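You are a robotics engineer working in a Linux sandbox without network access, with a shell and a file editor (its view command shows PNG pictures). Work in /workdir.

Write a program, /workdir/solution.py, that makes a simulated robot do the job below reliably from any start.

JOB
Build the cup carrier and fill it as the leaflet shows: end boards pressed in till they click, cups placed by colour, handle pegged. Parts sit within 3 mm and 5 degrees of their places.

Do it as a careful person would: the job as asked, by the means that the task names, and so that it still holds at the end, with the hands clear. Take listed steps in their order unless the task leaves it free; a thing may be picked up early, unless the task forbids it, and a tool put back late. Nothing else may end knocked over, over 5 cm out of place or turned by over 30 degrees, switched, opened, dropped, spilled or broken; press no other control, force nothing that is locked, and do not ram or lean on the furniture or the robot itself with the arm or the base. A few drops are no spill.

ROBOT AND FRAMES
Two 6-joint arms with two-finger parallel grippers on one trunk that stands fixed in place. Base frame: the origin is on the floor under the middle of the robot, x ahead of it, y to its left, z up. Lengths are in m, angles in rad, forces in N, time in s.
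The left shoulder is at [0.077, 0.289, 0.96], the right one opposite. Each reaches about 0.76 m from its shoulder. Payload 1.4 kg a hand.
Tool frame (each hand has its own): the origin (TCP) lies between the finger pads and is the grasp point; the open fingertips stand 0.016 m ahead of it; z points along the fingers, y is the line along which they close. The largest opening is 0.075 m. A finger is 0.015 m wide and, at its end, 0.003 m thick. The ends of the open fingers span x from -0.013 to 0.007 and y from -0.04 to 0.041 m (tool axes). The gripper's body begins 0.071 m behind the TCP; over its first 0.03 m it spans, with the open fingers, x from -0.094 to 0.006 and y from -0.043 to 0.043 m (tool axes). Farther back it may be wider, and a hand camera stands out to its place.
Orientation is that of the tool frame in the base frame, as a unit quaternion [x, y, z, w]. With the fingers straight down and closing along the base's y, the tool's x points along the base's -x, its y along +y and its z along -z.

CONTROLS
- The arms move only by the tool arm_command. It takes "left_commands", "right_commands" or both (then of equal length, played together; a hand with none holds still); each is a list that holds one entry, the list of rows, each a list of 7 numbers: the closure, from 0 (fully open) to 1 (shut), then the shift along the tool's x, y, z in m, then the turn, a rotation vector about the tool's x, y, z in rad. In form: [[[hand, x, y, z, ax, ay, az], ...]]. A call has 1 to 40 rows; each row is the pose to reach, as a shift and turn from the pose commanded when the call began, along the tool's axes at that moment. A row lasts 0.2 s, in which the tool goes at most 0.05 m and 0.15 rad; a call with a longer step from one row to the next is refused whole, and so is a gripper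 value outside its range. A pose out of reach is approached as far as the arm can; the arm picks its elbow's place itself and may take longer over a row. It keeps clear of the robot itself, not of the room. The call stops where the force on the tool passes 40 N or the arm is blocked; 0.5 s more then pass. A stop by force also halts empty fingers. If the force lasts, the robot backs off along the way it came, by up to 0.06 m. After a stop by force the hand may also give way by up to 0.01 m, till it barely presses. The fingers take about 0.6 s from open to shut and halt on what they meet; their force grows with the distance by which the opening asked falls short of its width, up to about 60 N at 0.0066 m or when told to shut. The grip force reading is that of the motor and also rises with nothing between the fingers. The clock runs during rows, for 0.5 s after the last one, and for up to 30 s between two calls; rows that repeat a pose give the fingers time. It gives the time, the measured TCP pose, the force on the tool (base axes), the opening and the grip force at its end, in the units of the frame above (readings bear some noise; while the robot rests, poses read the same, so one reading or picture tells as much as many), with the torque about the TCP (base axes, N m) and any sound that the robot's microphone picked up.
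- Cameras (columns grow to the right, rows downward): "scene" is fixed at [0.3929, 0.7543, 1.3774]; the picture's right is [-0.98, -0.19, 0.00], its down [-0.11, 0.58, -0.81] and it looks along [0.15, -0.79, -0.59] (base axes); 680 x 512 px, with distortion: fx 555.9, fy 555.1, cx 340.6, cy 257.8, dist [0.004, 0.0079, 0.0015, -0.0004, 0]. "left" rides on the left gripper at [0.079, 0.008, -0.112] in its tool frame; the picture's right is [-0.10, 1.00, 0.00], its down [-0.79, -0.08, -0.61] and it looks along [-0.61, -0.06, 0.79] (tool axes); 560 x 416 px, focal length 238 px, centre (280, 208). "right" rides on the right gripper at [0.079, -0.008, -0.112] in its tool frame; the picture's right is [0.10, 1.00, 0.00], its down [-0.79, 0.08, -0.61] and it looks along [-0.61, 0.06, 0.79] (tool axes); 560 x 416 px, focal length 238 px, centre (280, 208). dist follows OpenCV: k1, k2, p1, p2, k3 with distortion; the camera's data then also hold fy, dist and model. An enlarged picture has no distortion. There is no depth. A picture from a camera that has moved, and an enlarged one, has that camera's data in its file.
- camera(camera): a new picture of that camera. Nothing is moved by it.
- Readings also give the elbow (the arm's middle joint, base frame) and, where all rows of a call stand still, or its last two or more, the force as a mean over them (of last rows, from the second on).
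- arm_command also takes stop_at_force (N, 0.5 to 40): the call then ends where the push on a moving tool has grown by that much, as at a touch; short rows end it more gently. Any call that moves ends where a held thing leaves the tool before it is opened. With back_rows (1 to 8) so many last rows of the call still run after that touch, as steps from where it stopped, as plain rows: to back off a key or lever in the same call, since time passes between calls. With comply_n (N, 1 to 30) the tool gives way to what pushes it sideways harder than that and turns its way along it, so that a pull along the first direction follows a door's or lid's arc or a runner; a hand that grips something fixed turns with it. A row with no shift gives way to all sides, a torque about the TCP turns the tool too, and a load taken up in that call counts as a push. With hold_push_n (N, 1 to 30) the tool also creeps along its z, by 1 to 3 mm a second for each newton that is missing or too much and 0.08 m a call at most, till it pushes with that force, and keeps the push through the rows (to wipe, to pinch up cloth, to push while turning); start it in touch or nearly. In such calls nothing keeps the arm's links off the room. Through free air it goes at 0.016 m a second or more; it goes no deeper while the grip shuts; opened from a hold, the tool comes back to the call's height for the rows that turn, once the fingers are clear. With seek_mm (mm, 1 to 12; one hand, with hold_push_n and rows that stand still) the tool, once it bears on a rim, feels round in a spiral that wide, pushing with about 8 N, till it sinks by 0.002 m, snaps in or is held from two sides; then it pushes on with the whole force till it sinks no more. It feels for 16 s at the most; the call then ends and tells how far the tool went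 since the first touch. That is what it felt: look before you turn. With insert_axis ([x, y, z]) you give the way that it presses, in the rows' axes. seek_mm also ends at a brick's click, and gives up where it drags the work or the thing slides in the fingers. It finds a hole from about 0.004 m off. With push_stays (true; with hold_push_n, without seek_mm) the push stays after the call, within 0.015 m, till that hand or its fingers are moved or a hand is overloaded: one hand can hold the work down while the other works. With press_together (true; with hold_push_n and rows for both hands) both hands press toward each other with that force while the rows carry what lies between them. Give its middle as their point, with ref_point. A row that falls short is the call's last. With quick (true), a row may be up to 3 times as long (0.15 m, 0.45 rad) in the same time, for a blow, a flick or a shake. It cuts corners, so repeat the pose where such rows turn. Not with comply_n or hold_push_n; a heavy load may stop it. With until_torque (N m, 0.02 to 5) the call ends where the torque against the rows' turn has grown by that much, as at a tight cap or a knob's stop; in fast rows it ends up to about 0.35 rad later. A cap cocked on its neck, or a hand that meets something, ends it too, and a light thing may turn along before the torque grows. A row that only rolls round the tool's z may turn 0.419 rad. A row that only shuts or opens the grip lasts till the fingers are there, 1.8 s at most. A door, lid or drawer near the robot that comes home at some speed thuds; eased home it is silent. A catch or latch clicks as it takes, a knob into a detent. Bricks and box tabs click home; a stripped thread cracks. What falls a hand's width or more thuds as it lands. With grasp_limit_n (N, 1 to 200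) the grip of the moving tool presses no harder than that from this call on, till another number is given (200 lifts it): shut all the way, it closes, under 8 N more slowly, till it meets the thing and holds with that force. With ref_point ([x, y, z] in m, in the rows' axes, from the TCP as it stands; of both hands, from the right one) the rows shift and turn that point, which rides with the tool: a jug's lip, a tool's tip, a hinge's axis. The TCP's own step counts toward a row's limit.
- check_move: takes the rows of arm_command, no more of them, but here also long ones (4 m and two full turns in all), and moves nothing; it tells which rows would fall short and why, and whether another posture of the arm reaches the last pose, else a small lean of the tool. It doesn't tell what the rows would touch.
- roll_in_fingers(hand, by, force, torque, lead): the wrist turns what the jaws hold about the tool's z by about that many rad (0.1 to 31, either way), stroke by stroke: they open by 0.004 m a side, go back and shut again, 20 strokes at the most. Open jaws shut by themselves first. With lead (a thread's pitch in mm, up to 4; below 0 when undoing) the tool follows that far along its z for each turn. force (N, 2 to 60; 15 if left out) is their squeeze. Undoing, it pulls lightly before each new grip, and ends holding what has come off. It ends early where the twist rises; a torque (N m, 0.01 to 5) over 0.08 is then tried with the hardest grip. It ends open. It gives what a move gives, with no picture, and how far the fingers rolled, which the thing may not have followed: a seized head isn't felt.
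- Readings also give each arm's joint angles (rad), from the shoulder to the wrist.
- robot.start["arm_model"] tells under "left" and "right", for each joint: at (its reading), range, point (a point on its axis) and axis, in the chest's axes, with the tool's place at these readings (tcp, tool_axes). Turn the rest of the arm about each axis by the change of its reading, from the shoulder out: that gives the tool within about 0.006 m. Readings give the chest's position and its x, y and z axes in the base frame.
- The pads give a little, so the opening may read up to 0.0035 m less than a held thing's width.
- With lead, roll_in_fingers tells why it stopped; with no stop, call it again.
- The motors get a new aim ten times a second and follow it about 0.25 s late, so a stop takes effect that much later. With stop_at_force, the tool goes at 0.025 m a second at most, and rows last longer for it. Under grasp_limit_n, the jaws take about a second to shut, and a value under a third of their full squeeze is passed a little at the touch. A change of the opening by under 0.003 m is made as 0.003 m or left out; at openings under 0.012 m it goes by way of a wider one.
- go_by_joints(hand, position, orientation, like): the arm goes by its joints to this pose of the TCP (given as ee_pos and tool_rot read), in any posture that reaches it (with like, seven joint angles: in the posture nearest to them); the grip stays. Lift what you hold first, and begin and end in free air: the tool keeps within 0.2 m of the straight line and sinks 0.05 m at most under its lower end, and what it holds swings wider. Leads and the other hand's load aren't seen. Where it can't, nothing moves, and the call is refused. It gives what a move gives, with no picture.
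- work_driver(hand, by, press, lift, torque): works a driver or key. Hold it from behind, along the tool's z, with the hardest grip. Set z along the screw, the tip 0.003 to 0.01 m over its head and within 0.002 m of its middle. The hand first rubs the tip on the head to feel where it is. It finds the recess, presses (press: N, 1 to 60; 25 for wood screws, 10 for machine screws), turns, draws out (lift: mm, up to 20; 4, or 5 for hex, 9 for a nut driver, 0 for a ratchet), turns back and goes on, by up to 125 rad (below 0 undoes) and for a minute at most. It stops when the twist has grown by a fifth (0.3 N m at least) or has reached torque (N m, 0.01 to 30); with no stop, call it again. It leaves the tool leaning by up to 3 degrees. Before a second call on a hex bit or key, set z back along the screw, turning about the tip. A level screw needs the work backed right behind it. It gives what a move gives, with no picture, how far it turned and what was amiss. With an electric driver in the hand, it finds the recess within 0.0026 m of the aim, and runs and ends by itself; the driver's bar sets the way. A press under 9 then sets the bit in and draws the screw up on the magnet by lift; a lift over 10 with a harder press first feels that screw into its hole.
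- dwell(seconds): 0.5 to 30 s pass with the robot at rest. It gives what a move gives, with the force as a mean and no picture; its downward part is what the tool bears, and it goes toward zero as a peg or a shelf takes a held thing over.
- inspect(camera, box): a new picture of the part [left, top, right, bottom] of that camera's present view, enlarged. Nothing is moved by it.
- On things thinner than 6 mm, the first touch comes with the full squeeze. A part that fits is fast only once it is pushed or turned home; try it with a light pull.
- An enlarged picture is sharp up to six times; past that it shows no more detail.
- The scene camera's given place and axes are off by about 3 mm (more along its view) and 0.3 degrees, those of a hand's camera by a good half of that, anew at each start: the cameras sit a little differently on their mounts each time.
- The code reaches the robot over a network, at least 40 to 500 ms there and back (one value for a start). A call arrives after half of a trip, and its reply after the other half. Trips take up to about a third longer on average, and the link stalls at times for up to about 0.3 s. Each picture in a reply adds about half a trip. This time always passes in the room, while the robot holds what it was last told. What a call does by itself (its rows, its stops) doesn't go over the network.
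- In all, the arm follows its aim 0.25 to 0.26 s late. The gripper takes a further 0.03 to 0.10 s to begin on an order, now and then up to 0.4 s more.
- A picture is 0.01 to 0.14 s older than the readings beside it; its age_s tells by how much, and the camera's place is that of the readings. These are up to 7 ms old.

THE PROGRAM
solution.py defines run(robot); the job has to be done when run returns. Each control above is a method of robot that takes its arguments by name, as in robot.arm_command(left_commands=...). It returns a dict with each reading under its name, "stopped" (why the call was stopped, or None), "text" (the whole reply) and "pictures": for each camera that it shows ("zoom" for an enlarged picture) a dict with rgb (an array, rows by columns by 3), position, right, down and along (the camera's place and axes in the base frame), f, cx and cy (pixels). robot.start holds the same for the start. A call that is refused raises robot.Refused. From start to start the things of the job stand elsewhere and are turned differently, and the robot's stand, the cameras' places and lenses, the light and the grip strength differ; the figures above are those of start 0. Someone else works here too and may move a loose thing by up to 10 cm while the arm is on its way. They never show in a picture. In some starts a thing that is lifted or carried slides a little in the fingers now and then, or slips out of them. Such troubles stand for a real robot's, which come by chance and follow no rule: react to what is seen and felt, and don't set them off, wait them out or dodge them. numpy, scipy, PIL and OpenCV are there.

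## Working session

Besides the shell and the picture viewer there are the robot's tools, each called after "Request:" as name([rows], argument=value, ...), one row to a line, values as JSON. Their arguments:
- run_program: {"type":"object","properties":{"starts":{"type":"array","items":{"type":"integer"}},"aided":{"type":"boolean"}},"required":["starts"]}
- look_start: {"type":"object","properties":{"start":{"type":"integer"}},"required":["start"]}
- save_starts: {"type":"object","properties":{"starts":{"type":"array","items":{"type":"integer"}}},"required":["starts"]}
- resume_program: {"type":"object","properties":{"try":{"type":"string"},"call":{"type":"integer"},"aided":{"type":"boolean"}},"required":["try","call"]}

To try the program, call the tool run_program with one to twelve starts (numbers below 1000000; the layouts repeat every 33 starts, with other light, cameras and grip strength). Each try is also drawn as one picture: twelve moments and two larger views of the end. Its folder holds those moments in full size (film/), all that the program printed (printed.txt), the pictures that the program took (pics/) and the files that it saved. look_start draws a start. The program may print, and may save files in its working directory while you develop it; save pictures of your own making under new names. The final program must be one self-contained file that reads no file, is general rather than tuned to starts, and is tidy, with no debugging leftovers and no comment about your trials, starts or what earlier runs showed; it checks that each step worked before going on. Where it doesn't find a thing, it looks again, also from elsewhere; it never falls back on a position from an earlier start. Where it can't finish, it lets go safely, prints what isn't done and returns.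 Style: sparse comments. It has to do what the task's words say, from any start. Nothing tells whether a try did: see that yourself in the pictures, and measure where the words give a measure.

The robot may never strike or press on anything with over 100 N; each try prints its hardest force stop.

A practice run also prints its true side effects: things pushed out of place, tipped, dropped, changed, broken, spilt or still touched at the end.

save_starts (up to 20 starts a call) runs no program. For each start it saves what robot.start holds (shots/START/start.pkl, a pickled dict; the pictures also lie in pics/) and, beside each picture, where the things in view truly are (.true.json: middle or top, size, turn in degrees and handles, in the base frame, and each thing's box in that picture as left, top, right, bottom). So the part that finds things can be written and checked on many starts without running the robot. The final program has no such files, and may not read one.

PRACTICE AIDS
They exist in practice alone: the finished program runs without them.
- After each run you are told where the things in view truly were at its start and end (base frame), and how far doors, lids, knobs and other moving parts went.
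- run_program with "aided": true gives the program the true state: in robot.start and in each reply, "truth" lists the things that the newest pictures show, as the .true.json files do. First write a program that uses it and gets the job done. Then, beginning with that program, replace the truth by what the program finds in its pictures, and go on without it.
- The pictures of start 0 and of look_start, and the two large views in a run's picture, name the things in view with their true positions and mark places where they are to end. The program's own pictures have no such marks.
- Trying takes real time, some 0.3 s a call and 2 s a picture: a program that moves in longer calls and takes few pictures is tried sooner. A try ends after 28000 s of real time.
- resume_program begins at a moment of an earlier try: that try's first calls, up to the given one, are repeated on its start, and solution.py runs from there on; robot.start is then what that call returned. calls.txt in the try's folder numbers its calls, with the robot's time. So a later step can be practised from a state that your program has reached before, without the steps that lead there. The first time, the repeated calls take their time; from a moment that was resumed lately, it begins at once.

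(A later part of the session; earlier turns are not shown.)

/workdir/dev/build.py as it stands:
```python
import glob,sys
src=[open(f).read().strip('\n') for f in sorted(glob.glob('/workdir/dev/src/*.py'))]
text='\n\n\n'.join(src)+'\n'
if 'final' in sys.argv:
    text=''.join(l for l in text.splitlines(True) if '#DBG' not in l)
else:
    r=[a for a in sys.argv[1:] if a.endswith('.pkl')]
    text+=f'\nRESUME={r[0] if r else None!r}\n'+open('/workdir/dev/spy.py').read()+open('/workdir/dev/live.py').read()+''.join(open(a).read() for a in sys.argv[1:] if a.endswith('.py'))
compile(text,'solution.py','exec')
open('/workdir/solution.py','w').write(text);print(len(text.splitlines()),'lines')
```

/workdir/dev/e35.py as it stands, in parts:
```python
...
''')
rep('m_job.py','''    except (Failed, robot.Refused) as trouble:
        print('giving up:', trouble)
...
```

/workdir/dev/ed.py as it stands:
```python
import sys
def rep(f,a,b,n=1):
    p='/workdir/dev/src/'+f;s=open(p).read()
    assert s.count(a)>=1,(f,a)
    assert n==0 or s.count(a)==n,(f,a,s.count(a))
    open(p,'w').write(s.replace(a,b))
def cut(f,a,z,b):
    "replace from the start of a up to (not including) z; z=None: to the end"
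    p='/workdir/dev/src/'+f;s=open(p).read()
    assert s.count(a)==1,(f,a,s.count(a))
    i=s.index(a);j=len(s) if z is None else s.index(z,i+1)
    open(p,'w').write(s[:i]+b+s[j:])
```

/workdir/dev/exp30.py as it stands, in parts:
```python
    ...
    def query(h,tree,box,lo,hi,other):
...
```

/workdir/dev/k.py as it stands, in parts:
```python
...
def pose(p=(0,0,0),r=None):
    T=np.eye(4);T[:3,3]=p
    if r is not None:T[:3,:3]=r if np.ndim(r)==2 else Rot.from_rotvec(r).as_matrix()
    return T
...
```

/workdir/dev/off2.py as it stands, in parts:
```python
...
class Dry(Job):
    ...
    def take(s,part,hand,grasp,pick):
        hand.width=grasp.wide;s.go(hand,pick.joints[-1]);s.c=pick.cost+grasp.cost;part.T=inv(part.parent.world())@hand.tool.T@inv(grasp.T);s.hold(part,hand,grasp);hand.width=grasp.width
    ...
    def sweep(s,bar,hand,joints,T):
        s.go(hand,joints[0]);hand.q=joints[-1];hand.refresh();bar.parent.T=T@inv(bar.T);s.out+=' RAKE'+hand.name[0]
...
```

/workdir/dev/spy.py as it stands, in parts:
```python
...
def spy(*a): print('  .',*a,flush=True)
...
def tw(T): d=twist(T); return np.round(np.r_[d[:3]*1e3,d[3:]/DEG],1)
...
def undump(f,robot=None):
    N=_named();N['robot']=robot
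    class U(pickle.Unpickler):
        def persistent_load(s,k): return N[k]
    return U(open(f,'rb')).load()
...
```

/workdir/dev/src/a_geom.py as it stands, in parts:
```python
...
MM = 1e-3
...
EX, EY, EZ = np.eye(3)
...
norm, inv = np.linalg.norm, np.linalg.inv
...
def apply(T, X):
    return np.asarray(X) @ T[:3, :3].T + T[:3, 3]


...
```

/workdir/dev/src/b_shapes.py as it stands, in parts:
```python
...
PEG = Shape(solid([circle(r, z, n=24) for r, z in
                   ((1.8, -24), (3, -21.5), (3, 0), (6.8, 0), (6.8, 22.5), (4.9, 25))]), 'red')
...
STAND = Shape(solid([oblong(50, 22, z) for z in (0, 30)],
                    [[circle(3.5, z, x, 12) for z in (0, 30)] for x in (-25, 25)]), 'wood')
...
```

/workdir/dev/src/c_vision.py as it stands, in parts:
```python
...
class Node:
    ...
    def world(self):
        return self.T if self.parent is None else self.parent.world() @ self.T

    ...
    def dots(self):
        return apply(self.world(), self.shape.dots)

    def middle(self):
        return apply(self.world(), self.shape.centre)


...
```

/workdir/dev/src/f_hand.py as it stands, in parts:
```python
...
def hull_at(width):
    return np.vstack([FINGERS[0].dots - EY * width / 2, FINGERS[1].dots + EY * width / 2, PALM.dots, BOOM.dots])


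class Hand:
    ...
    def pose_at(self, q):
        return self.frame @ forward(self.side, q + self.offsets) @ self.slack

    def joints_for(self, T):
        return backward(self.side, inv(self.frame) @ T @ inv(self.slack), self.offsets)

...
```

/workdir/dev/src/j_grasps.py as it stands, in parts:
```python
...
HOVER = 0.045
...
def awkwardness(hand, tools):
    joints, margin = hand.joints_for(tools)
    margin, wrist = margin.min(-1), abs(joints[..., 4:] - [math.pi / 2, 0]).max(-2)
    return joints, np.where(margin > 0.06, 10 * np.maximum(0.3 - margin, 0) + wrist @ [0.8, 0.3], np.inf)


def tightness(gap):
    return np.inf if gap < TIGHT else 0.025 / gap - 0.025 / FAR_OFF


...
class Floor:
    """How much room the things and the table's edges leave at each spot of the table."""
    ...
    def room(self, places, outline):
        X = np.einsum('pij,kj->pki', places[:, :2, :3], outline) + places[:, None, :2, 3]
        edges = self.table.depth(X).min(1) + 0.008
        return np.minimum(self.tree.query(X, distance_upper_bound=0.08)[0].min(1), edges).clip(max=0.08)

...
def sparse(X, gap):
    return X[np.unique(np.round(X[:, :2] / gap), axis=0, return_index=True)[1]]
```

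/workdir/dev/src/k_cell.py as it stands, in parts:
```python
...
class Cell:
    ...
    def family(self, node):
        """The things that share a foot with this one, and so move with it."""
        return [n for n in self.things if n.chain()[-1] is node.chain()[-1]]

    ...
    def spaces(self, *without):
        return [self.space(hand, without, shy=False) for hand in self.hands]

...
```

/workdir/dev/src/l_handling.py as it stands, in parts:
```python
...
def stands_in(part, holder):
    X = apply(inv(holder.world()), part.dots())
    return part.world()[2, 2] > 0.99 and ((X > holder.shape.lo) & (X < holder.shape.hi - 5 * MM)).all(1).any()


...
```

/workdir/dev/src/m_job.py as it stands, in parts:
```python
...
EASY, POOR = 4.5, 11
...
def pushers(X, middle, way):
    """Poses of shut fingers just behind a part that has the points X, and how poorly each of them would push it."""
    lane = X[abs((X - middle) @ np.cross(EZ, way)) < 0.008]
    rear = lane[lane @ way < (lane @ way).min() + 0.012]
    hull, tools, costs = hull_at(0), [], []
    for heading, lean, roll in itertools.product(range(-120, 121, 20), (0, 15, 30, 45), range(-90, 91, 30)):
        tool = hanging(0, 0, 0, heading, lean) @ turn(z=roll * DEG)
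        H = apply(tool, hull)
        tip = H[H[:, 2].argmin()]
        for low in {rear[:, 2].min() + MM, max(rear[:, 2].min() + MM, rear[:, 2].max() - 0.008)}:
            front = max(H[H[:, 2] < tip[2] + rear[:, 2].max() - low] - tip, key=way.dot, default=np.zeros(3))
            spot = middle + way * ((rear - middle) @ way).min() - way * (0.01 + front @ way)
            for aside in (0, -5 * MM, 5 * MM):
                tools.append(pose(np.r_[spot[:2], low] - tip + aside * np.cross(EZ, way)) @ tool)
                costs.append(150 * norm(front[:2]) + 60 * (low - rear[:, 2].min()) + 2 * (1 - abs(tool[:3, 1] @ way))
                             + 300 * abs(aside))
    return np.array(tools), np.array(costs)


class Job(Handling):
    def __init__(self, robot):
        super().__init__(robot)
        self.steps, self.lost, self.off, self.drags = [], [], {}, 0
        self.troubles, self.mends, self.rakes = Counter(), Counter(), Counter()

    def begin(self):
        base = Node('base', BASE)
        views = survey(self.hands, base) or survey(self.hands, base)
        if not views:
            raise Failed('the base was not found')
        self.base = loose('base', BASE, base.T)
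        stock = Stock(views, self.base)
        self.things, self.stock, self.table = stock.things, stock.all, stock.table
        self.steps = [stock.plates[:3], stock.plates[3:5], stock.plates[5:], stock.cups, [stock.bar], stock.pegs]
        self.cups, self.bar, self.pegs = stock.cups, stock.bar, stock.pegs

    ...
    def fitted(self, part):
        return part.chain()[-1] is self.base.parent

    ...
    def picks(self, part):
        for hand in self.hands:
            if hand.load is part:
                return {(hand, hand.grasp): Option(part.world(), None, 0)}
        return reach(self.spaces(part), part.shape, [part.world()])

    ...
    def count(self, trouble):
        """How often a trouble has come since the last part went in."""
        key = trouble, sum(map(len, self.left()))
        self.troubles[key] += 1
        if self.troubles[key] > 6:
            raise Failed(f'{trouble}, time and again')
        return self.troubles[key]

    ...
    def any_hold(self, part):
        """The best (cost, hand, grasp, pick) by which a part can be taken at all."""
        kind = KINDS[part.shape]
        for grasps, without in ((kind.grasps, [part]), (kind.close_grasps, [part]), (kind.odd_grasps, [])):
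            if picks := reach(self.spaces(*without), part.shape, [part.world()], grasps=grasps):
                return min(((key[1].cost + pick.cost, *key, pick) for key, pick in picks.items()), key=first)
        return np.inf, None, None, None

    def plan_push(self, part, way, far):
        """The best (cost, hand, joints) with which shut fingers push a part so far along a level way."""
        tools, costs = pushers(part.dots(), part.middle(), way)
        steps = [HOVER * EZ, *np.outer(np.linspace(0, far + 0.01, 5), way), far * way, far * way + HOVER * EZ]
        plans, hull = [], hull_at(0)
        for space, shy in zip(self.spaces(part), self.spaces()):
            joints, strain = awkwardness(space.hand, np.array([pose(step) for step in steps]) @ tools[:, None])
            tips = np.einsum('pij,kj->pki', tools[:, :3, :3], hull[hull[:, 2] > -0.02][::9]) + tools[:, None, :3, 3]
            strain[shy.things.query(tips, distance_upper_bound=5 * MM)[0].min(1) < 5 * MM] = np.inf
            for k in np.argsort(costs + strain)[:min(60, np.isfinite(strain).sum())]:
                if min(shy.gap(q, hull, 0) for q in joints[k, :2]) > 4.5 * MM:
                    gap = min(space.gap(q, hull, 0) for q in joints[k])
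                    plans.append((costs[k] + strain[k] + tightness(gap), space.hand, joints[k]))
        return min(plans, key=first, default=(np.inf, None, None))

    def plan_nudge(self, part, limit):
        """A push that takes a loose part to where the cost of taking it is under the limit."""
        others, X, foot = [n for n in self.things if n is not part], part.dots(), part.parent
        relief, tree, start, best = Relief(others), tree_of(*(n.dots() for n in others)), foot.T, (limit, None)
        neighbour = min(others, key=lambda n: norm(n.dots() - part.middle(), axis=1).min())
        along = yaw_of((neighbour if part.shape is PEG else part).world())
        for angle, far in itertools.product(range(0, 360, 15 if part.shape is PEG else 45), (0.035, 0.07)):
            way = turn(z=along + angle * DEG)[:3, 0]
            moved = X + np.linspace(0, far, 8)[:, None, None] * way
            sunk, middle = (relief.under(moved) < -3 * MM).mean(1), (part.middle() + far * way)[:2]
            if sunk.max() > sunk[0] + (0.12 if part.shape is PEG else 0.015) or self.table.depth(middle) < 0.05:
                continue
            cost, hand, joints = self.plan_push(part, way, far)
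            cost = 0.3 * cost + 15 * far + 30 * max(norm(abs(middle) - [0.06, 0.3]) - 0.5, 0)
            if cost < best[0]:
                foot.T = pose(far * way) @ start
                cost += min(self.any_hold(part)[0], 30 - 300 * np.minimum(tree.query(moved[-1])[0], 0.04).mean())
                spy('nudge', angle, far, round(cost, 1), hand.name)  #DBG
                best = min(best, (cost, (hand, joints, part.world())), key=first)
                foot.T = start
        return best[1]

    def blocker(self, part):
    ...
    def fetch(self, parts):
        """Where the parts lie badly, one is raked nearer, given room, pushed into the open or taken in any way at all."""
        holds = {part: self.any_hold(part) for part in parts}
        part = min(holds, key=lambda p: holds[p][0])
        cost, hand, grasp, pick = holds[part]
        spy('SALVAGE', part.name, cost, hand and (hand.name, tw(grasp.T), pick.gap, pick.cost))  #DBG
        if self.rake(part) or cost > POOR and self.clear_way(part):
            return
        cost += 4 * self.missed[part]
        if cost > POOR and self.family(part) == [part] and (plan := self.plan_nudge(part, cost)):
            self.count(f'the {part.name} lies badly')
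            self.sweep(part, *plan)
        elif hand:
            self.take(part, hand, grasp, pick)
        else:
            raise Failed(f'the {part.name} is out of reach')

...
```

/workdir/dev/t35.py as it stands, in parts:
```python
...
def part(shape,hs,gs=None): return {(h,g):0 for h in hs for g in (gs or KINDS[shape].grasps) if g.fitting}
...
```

View /workdir/dev/v/a.png

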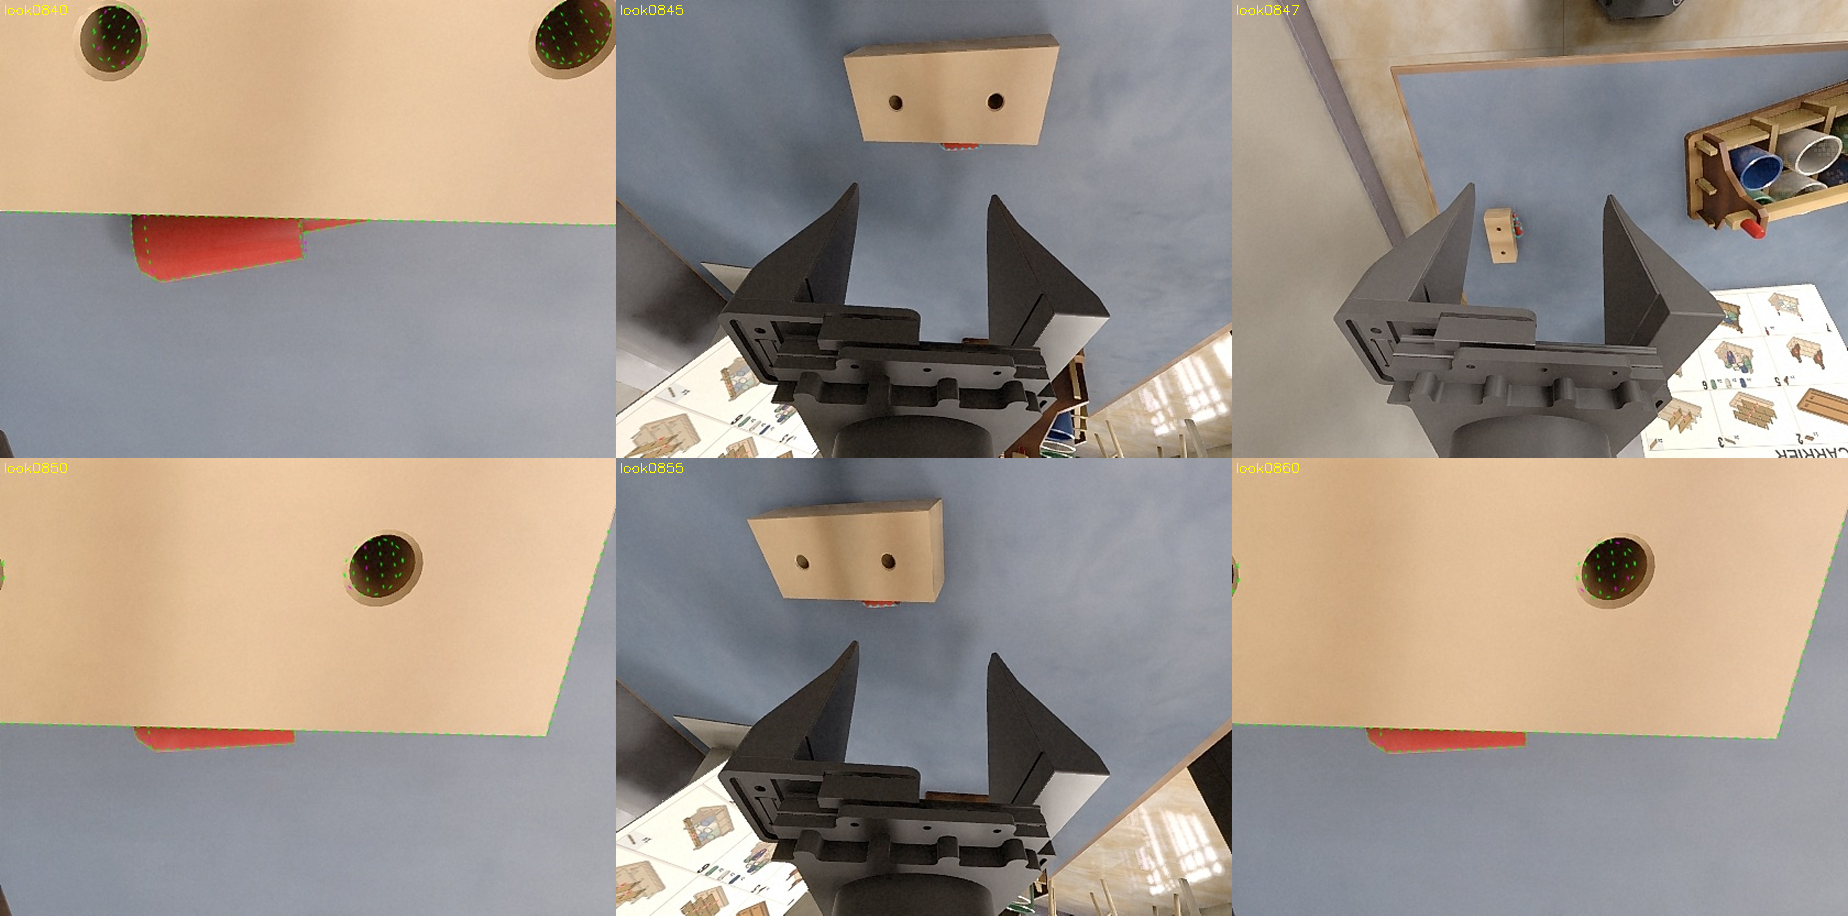

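```bash
cd /workdir/dev; cat > e39.py <<'E'
from ed import *
rep('m_job.py','''    """Poses of shut fingers just behind a part that has the points X, and how poorly each of them would push it."""
''','''    """Poses of shut fingers just behind a part that has the points X, how far aside each is, and how poorly it pushes."""
''')
rep('m_job.py','hull, tools, costs = hull_at(0), [], []','hull, found = hull_at(0), []')
cut('m_job.py','''            for aside in (0, -5 * MM, 5 * MM):''','''class Job(''','''            cost = 150 * norm(front[:2]) + 60 * (low - rear[:, 2].min()) + 2 * (1 - abs(tool[:3, 1] @ way))
            for aside in np.outer([0, -5 * MM, 5 * MM], np.cross(EZ, way)):
                found.append((pose(np.r_[spot[:2], low] - tip + aside) @ tool, aside, cost + 300 * norm(aside)))
    return map(np.array, zip(*found))


''')
cut('m_job.py','''        """The best (cost, hand, joints) with which shut fingers push''','''    def plan_nudge''','''        """The best (cost, hand, joints) with which shut fingers push a part so far along a level way.

        They may come down beside that way, clear of a neighbour, and then feel their way along that."""
        tools, asides, costs = pushers(part.dots(), part.middle(), way)
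        steps = [HOVER * EZ, 0 * EZ, *np.outer(np.linspace(0, far + 0.01, 5), way), far * way, far * way + HOVER * EZ]
        steps, plans, hull = np.array([pose(step) for step in steps]), [], hull_at(0)
        for space, shy in zip(self.spaces(part), self.spaces()):
            joints, strain = awkwardness(space.hand, steps @ tools[:, None])
            tips = np.einsum('pij,kj->pki', tools[:, :3, :3], hull[hull[:, 2] > -0.02][::9]) + tools[:, None, :3, 3]
            strain[shy.things.query(tips, distance_upper_bound=5 * MM)[0].min(1) < 5 * MM] = np.inf
            for k in np.argsort(costs + strain)[:min(60, np.isfinite(strain).sum())]:
                if min(shy.gap(q, hull, 0) for q in joints[k, :2]) > 4.5 * MM:
                    gap = min(space.gap(q, hull, 0) for q in joints[k])
                    joints[k, 2:-2] = space.hand.joints_for(pose(-1.4 * asides[k]) @ steps[2:-2] @ tools[k])[0]
                    plans.append((costs[k] + strain[k] + tightness(gap), space.hand, joints[k]))
        return min(plans, key=first, default=(np.inf, None, None))

    def shove_block(self, peg):
        """Pushes the peg block a little way off a peg that lies against it, once at most; tells whether it did."""
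        block, far = self.stand, 0.028
        if self.shoved or block not in self.things or peg.shape is not PEG or stands_in(peg, block):
            return False
        spot = apply(inv(block.world()), peg.middle())
        gaps = (abs(spot) - STAND.hi)[:2]
        way = -np.sign(spot[gaps.argmax()]) * block.world()[:3, gaps.argmax()]
        floor = Floor([n for n in self.things if n not in (block, *self.pegs)], self.table)
        there = pose(far * way) @ block.world()
        if gaps.max() < 0.03 and floor.room(there[None], sparse(STAND.dots, 0.01))[0] > 0.005:
            cost, hand, joints = self.plan_push(block, way, far)
            spy('shove', cost, way)  #DBG
            if cost < np.inf:
                self.shoved = True
                self.sweep(block, hand, joints, there)
        return self.shoved

''')
rep('m_job.py','''        if cost > POOR and self.family(part) == [part] and (plan := self.plan_nudge(part, cost)):
            self.count(f'the {part.name} lies badly')
            self.sweep(part, *plan)
        elif hand:
            self.take(part, hand, grasp, pick)
        else:
''','''        if cost > POOR and self.family(part) == [part] and (plan := self.plan_nudge(part, cost)):
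            if self.count(f'the {part.name} lies badly') < 3 or not self.shove_block(part):
                self.sweep(part, *plan)
        elif hand:
            self.take(part, hand, grasp, pick)
        elif not self.shove_block(part):
''')
rep('m_job.py','''        self.steps, self.lost, self.off, self.drags = [], [], {}, 0
''','''        self.steps, self.lost, self.off, self.drags, self.shoved = [], [], {}, 0, False
''')
rep('m_job.py','self.cups, self.bar, self.pegs = stock.cups, stock.bar, stock.pegs','self.cups, self.bar, self.pegs, self.stand = stock.cups, stock.bar, stock.pegs, stock.stand')
E
python e39.py; cat >> spy.py <<'E'
_up3=upgrade
def upgrade(job):
    _up3(job)
    if not hasattr(job,'shoved'): job.shoved=False;job.stand=next(n for n in job.stock if n.shape is STAND)
    return job
E
cat > t116.py <<'E'
from off2 import *
import dbg
dbg.spy=lambda *a: print('  .',*a)
J,n=undump(sys.argv[1]);upgrade(J)
peg=[p for p in J.pegs if not J.fitted(p)][0]
inb=inv(J.stand.world())
print(tw(inb@peg.world()),tw(J.stand.world()))
def show(part,hand,joints,T):
    hull=hull_at(0)
    for q in joints:
        X=apply(inb@hand.pose_at(q),hull);print(hand.name,(X[X[:,2].argmin()]*1e3).round(1),tw(inb@hand.pose_at(q))[3:])
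J.sweep=show
show(peg,*J.plan_nudge(peg,np.inf))
print(J.shove_block(peg))
J.stand.parent.T=pose(-0.028*np.sign((inb@peg.world())[1,3])*J.stand.world()[:3,1])@J.stand.parent.T
print(J.any_hold(peg)[:2],len(J.picks(peg)))
E
OMP_NUM_THREADS=1 python t116.py ../runs/040_start129/ck0847.pkl
```

```text
[-19.4  29.    6.8  -1.6  90.    1.6] [ 556.7 -426.9  730.     0.    -0.    -0.1]
  . nudge 0 0.035 31.3 right
  . nudge 0 0.07 30.1 right
  . nudge 180 0.035 12.3 right
  . nudge 180 0.07 6.7 right
right [19.1 34.  50.6] [-106.6  126.9   -7.5]
right [19.1 34.   5.6] [-106.6  126.9   -7.5]
right [19.1 27.   5.6] [-106.6  126.9   -7.5]
right [-0.9 27.   5.6] [-106.6  126.9   -7.5]
right [-20.9  27.    5.6] [-106.6  126.9   -7.5]
right [-40.9  27.    5.6] [-106.6  126.9   -7.5]
right [-60.9  27.    5.6] [-106.6  126.9   -7.5]
right [-50.9  34.    5.6] [-106.6  126.9   -7.5]
right [-50.9  34.   50.6] [-106.6  126.9   -7.5]
  . shove 3.9750276575308345 [-0.0009 -1.     -0.    ]
right [-0.  39.5 67. ] [ -0.1 165.    0. ]
right [-0.  39.5 22. ] [ -0.1 165.    0. ]
right [-0.  39.5 22. ] [ -0.1 165.    0. ]
right [-0. 30. 22.] [ -0.1 165.    0. ]
right [-0.  20.5 22. ] [ -0.1 165.    0. ]
right [-0. 11. 22.] [ -0.1 165.    0. ]
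right [-0.   1.5 22. ] [ -0.1 165.    0. ]
right [-0.  11.5 22. ] [ -0.1 165.    0. ]
right [-0.  11.5 67. ] [ -0.1 165.    0. ]
True
(np.float64(4.07413889222982), <dbg.Hand object at 0x7f01c5368910>) 9
```

```bash
cd /workdir/dev; python build.py /workdir/runs/040_start129/ck0847.pkl; cd ../runs; for d in 040_start11[0-9] 040_start121; do rm -f $d/look*.pkl $d/find*.pkl; rm -rf $d/pics; done; du -sh .
```

```text
2985 lines
2.4G	.
```

Request:
resume_program(try="040_start129", call=847, aided=true)

```text
start 129: the program ran to its end; ended at 1791 s after 117 calls; force stops 0; side effects: none; picture: runs/041_start129/film.png
truly, at the start (base frame, m): carrier base middle [0.486, 0.013, 0.737], turned -13.0 degrees; long slat middle [0.491, 0.253, 0.761], turned -32.0 degrees; long slat middle [0.472, 0.222, 0.761], turned -32.0 degrees; long slat middle [0.453, 0.192, 0.761], turned -32.0 degrees; cross slat middle [0.53, 0.314, 0.757], turned -122.0 degrees; cross slat middle [0.511, 0.283, 0.757], turned -122.0 degrees; tall tea cup middle [0.359, -0.141, 0.766], turned 34.0 degrees; tall tea cup middle [0.485, -0.298, 0.766], turned 173.0 degrees; tall tea cup middle [0.393, -0.229, 0.766], turned 116.0 degrees; tall tea cup middle [0.593, -0.171, 0.766], turned -91.0 degrees; tall tea cup middle [0.484, -0.165, 0.766], turned 8.0 degrees; tall tea cup middle [0.57, -0.292, 0.766], turned 11.0 degrees; handle bar middle [0.691, -0.319, 0.738], turned -74.0 degrees; handle peg middle [0.527, -0.377, 0.737], turned 114.0 degrees; handle peg middle [0.567, -0.384, 0.737], turned 104.0 degrees; end board middle [0.568, 0.375, 0.805], turned -122.0 degrees
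truly, at the end (base frame, m): carrier base middle [0.443, 0.007, 0.737], turned -73.0 degrees; long slat middle [0.444, 0.007, 0.761], turned -73.0 degrees; long slat middle [0.384, -0.011, 0.761], turned -73.0 degrees; long slat middle [0.503, 0.025, 0.761], turned -73.0 degrees; cross slat middle [0.452, -0.022, 0.765], turned -73.0 degrees; cross slat middle [0.434, 0.037, 0.765], turned -73.0 degrees; tall tea cup middle [0.491, -0.042, 0.78], turned 78.0 degrees; tall tea cup middle [0.396, 0.058, 0.78], turned -111.0 degrees; tall tea cup middle [0.414, 0.0, 0.78], turned -168.0 degrees; tall tea cup middle [0.474, 0.017, 0.78], turned -44.0 degrees; tall tea cup middle [0.433, -0.06, 0.78], turned 143.0 degrees; tall tea cup middle [0.455, 0.076, 0.78], turned 40.0 degrees; handle bar middle [0.443, 0.007, 0.857], turned -73.0 degrees; handle peg middle [0.474, -0.096, 0.866], turned 175.0 degrees; handle peg middle [0.412, 0.108, 0.866], turned 4.0 degrees; end board middle [0.471, -0.081, 0.806], turned 107.0 degrees
the carrier is built, filled and pegged
```

```bash
cd /workdir; ls dev | head -200 | tr '\n' ' '; wc -l dev/src/*; du -sh runs
```

```text
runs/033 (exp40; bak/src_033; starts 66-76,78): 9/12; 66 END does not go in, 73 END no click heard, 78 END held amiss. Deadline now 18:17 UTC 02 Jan
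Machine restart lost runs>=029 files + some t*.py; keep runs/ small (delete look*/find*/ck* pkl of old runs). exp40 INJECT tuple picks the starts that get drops
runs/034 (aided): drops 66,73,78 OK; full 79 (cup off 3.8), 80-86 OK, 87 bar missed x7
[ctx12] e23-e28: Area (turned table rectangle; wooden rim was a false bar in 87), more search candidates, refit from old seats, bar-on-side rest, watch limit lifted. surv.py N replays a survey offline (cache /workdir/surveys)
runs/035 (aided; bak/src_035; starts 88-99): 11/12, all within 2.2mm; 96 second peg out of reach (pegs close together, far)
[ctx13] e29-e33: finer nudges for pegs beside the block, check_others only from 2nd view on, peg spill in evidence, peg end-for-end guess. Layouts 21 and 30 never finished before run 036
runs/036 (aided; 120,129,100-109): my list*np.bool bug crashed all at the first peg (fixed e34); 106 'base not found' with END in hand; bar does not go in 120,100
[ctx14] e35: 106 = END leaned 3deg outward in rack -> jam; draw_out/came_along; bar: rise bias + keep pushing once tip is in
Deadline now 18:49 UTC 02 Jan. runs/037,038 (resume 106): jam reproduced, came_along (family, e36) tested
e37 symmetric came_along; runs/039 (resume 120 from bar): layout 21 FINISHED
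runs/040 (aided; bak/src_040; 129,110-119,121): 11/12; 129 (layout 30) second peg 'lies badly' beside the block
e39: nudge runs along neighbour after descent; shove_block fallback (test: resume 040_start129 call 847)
X.pkl __pycache__ bak build.py cal1.pkl dbg.py dry33.txt e1.py e10.py e11.py e12.py e13.py e14.py e15.py e16.py e17.py e2.py e23.py e24.py e25.py e26.py e27.py e28.py e29.py e3.py e30.py e31.py e32.py e33.py e34.py e35.py e36.py e37.py e38.py e39.py e4.py e5.py e6.py e7.py e8.py e9.py ed.py env.pkl exp1.py exp20.py exp30.py exp31.py exp40.py exp41.py exp_multi.py grid.py guard_x.npy k.py kin0.py live.py map0.pkl map1.pkl map12.pkl map14.pkl map15.pkl map16.pkl map21.pkl map28.pkl map3.pkl map5.pkl mkenv.py mont.py mv.py o0 o1 o1.txt o2.txt obs.pkl off.py off2.py rect.py sf.py spy.py src st0.pkl st1.pkl st12.pkl st14.pkl st15.pkl st16.pkl st21.pkl st28.pkl st3.pkl st5.pkl surv.py sv0.pkl sv1.pkl sv12.pkl sv14.pkl sv15.pkl sv16.pkl sv21.pkl sv28.pkl sv3.pkl sv5.pkl t1.py t10.py t100.py t101.py t102.py t103.py t104.py t105.py t106.py t107.py t108.py t109.py t11.py t110.py t111.py t112.py t113.py t114.py t115.py t116.py t12.py t13.py t14.py t15.py t16.py t17.py t18.py t19.py t2.py t20.py t21.py t22.py t23.py t24.py t25.py t26.py t27.py t28.py t29.py t3.py t30.py t31.py t32.py t33.py t34.py t35.py t4.py t40.py t41.py t42.py t43.py t44.py t45.py t46.py t47.py t48.py t49.py t5.py t50.py t6.py t60.py t61.py t62.py t63.py t64.py t65.py t66.py t67.py t7.py t70.py t71.py t72.py t73.py t74.py t75.py t76.py t8.py t80.py t81.py t82.py t83.py t84.py t85.py t88.py t9.py tab.pkl top.py v    109 dev/src/a_geom.py
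   155 dev/src/b_shapes.py
   286 dev/src/c_vision.py
    57 dev/src/d_kin.py
   260 dev/src/e_find.py
   198 dev/src/f_hand.py
    76 dev/src/g_survey.py
    77 dev/src/h_stock.py
    79 dev/src/i_space.py
   200 dev/src/j_grasps.py
   283 dev/src/k_cell.py
   504 dev/src/l_handling.py
   583 dev/src/m_job.py
  2867 total
2.5G	runs
```

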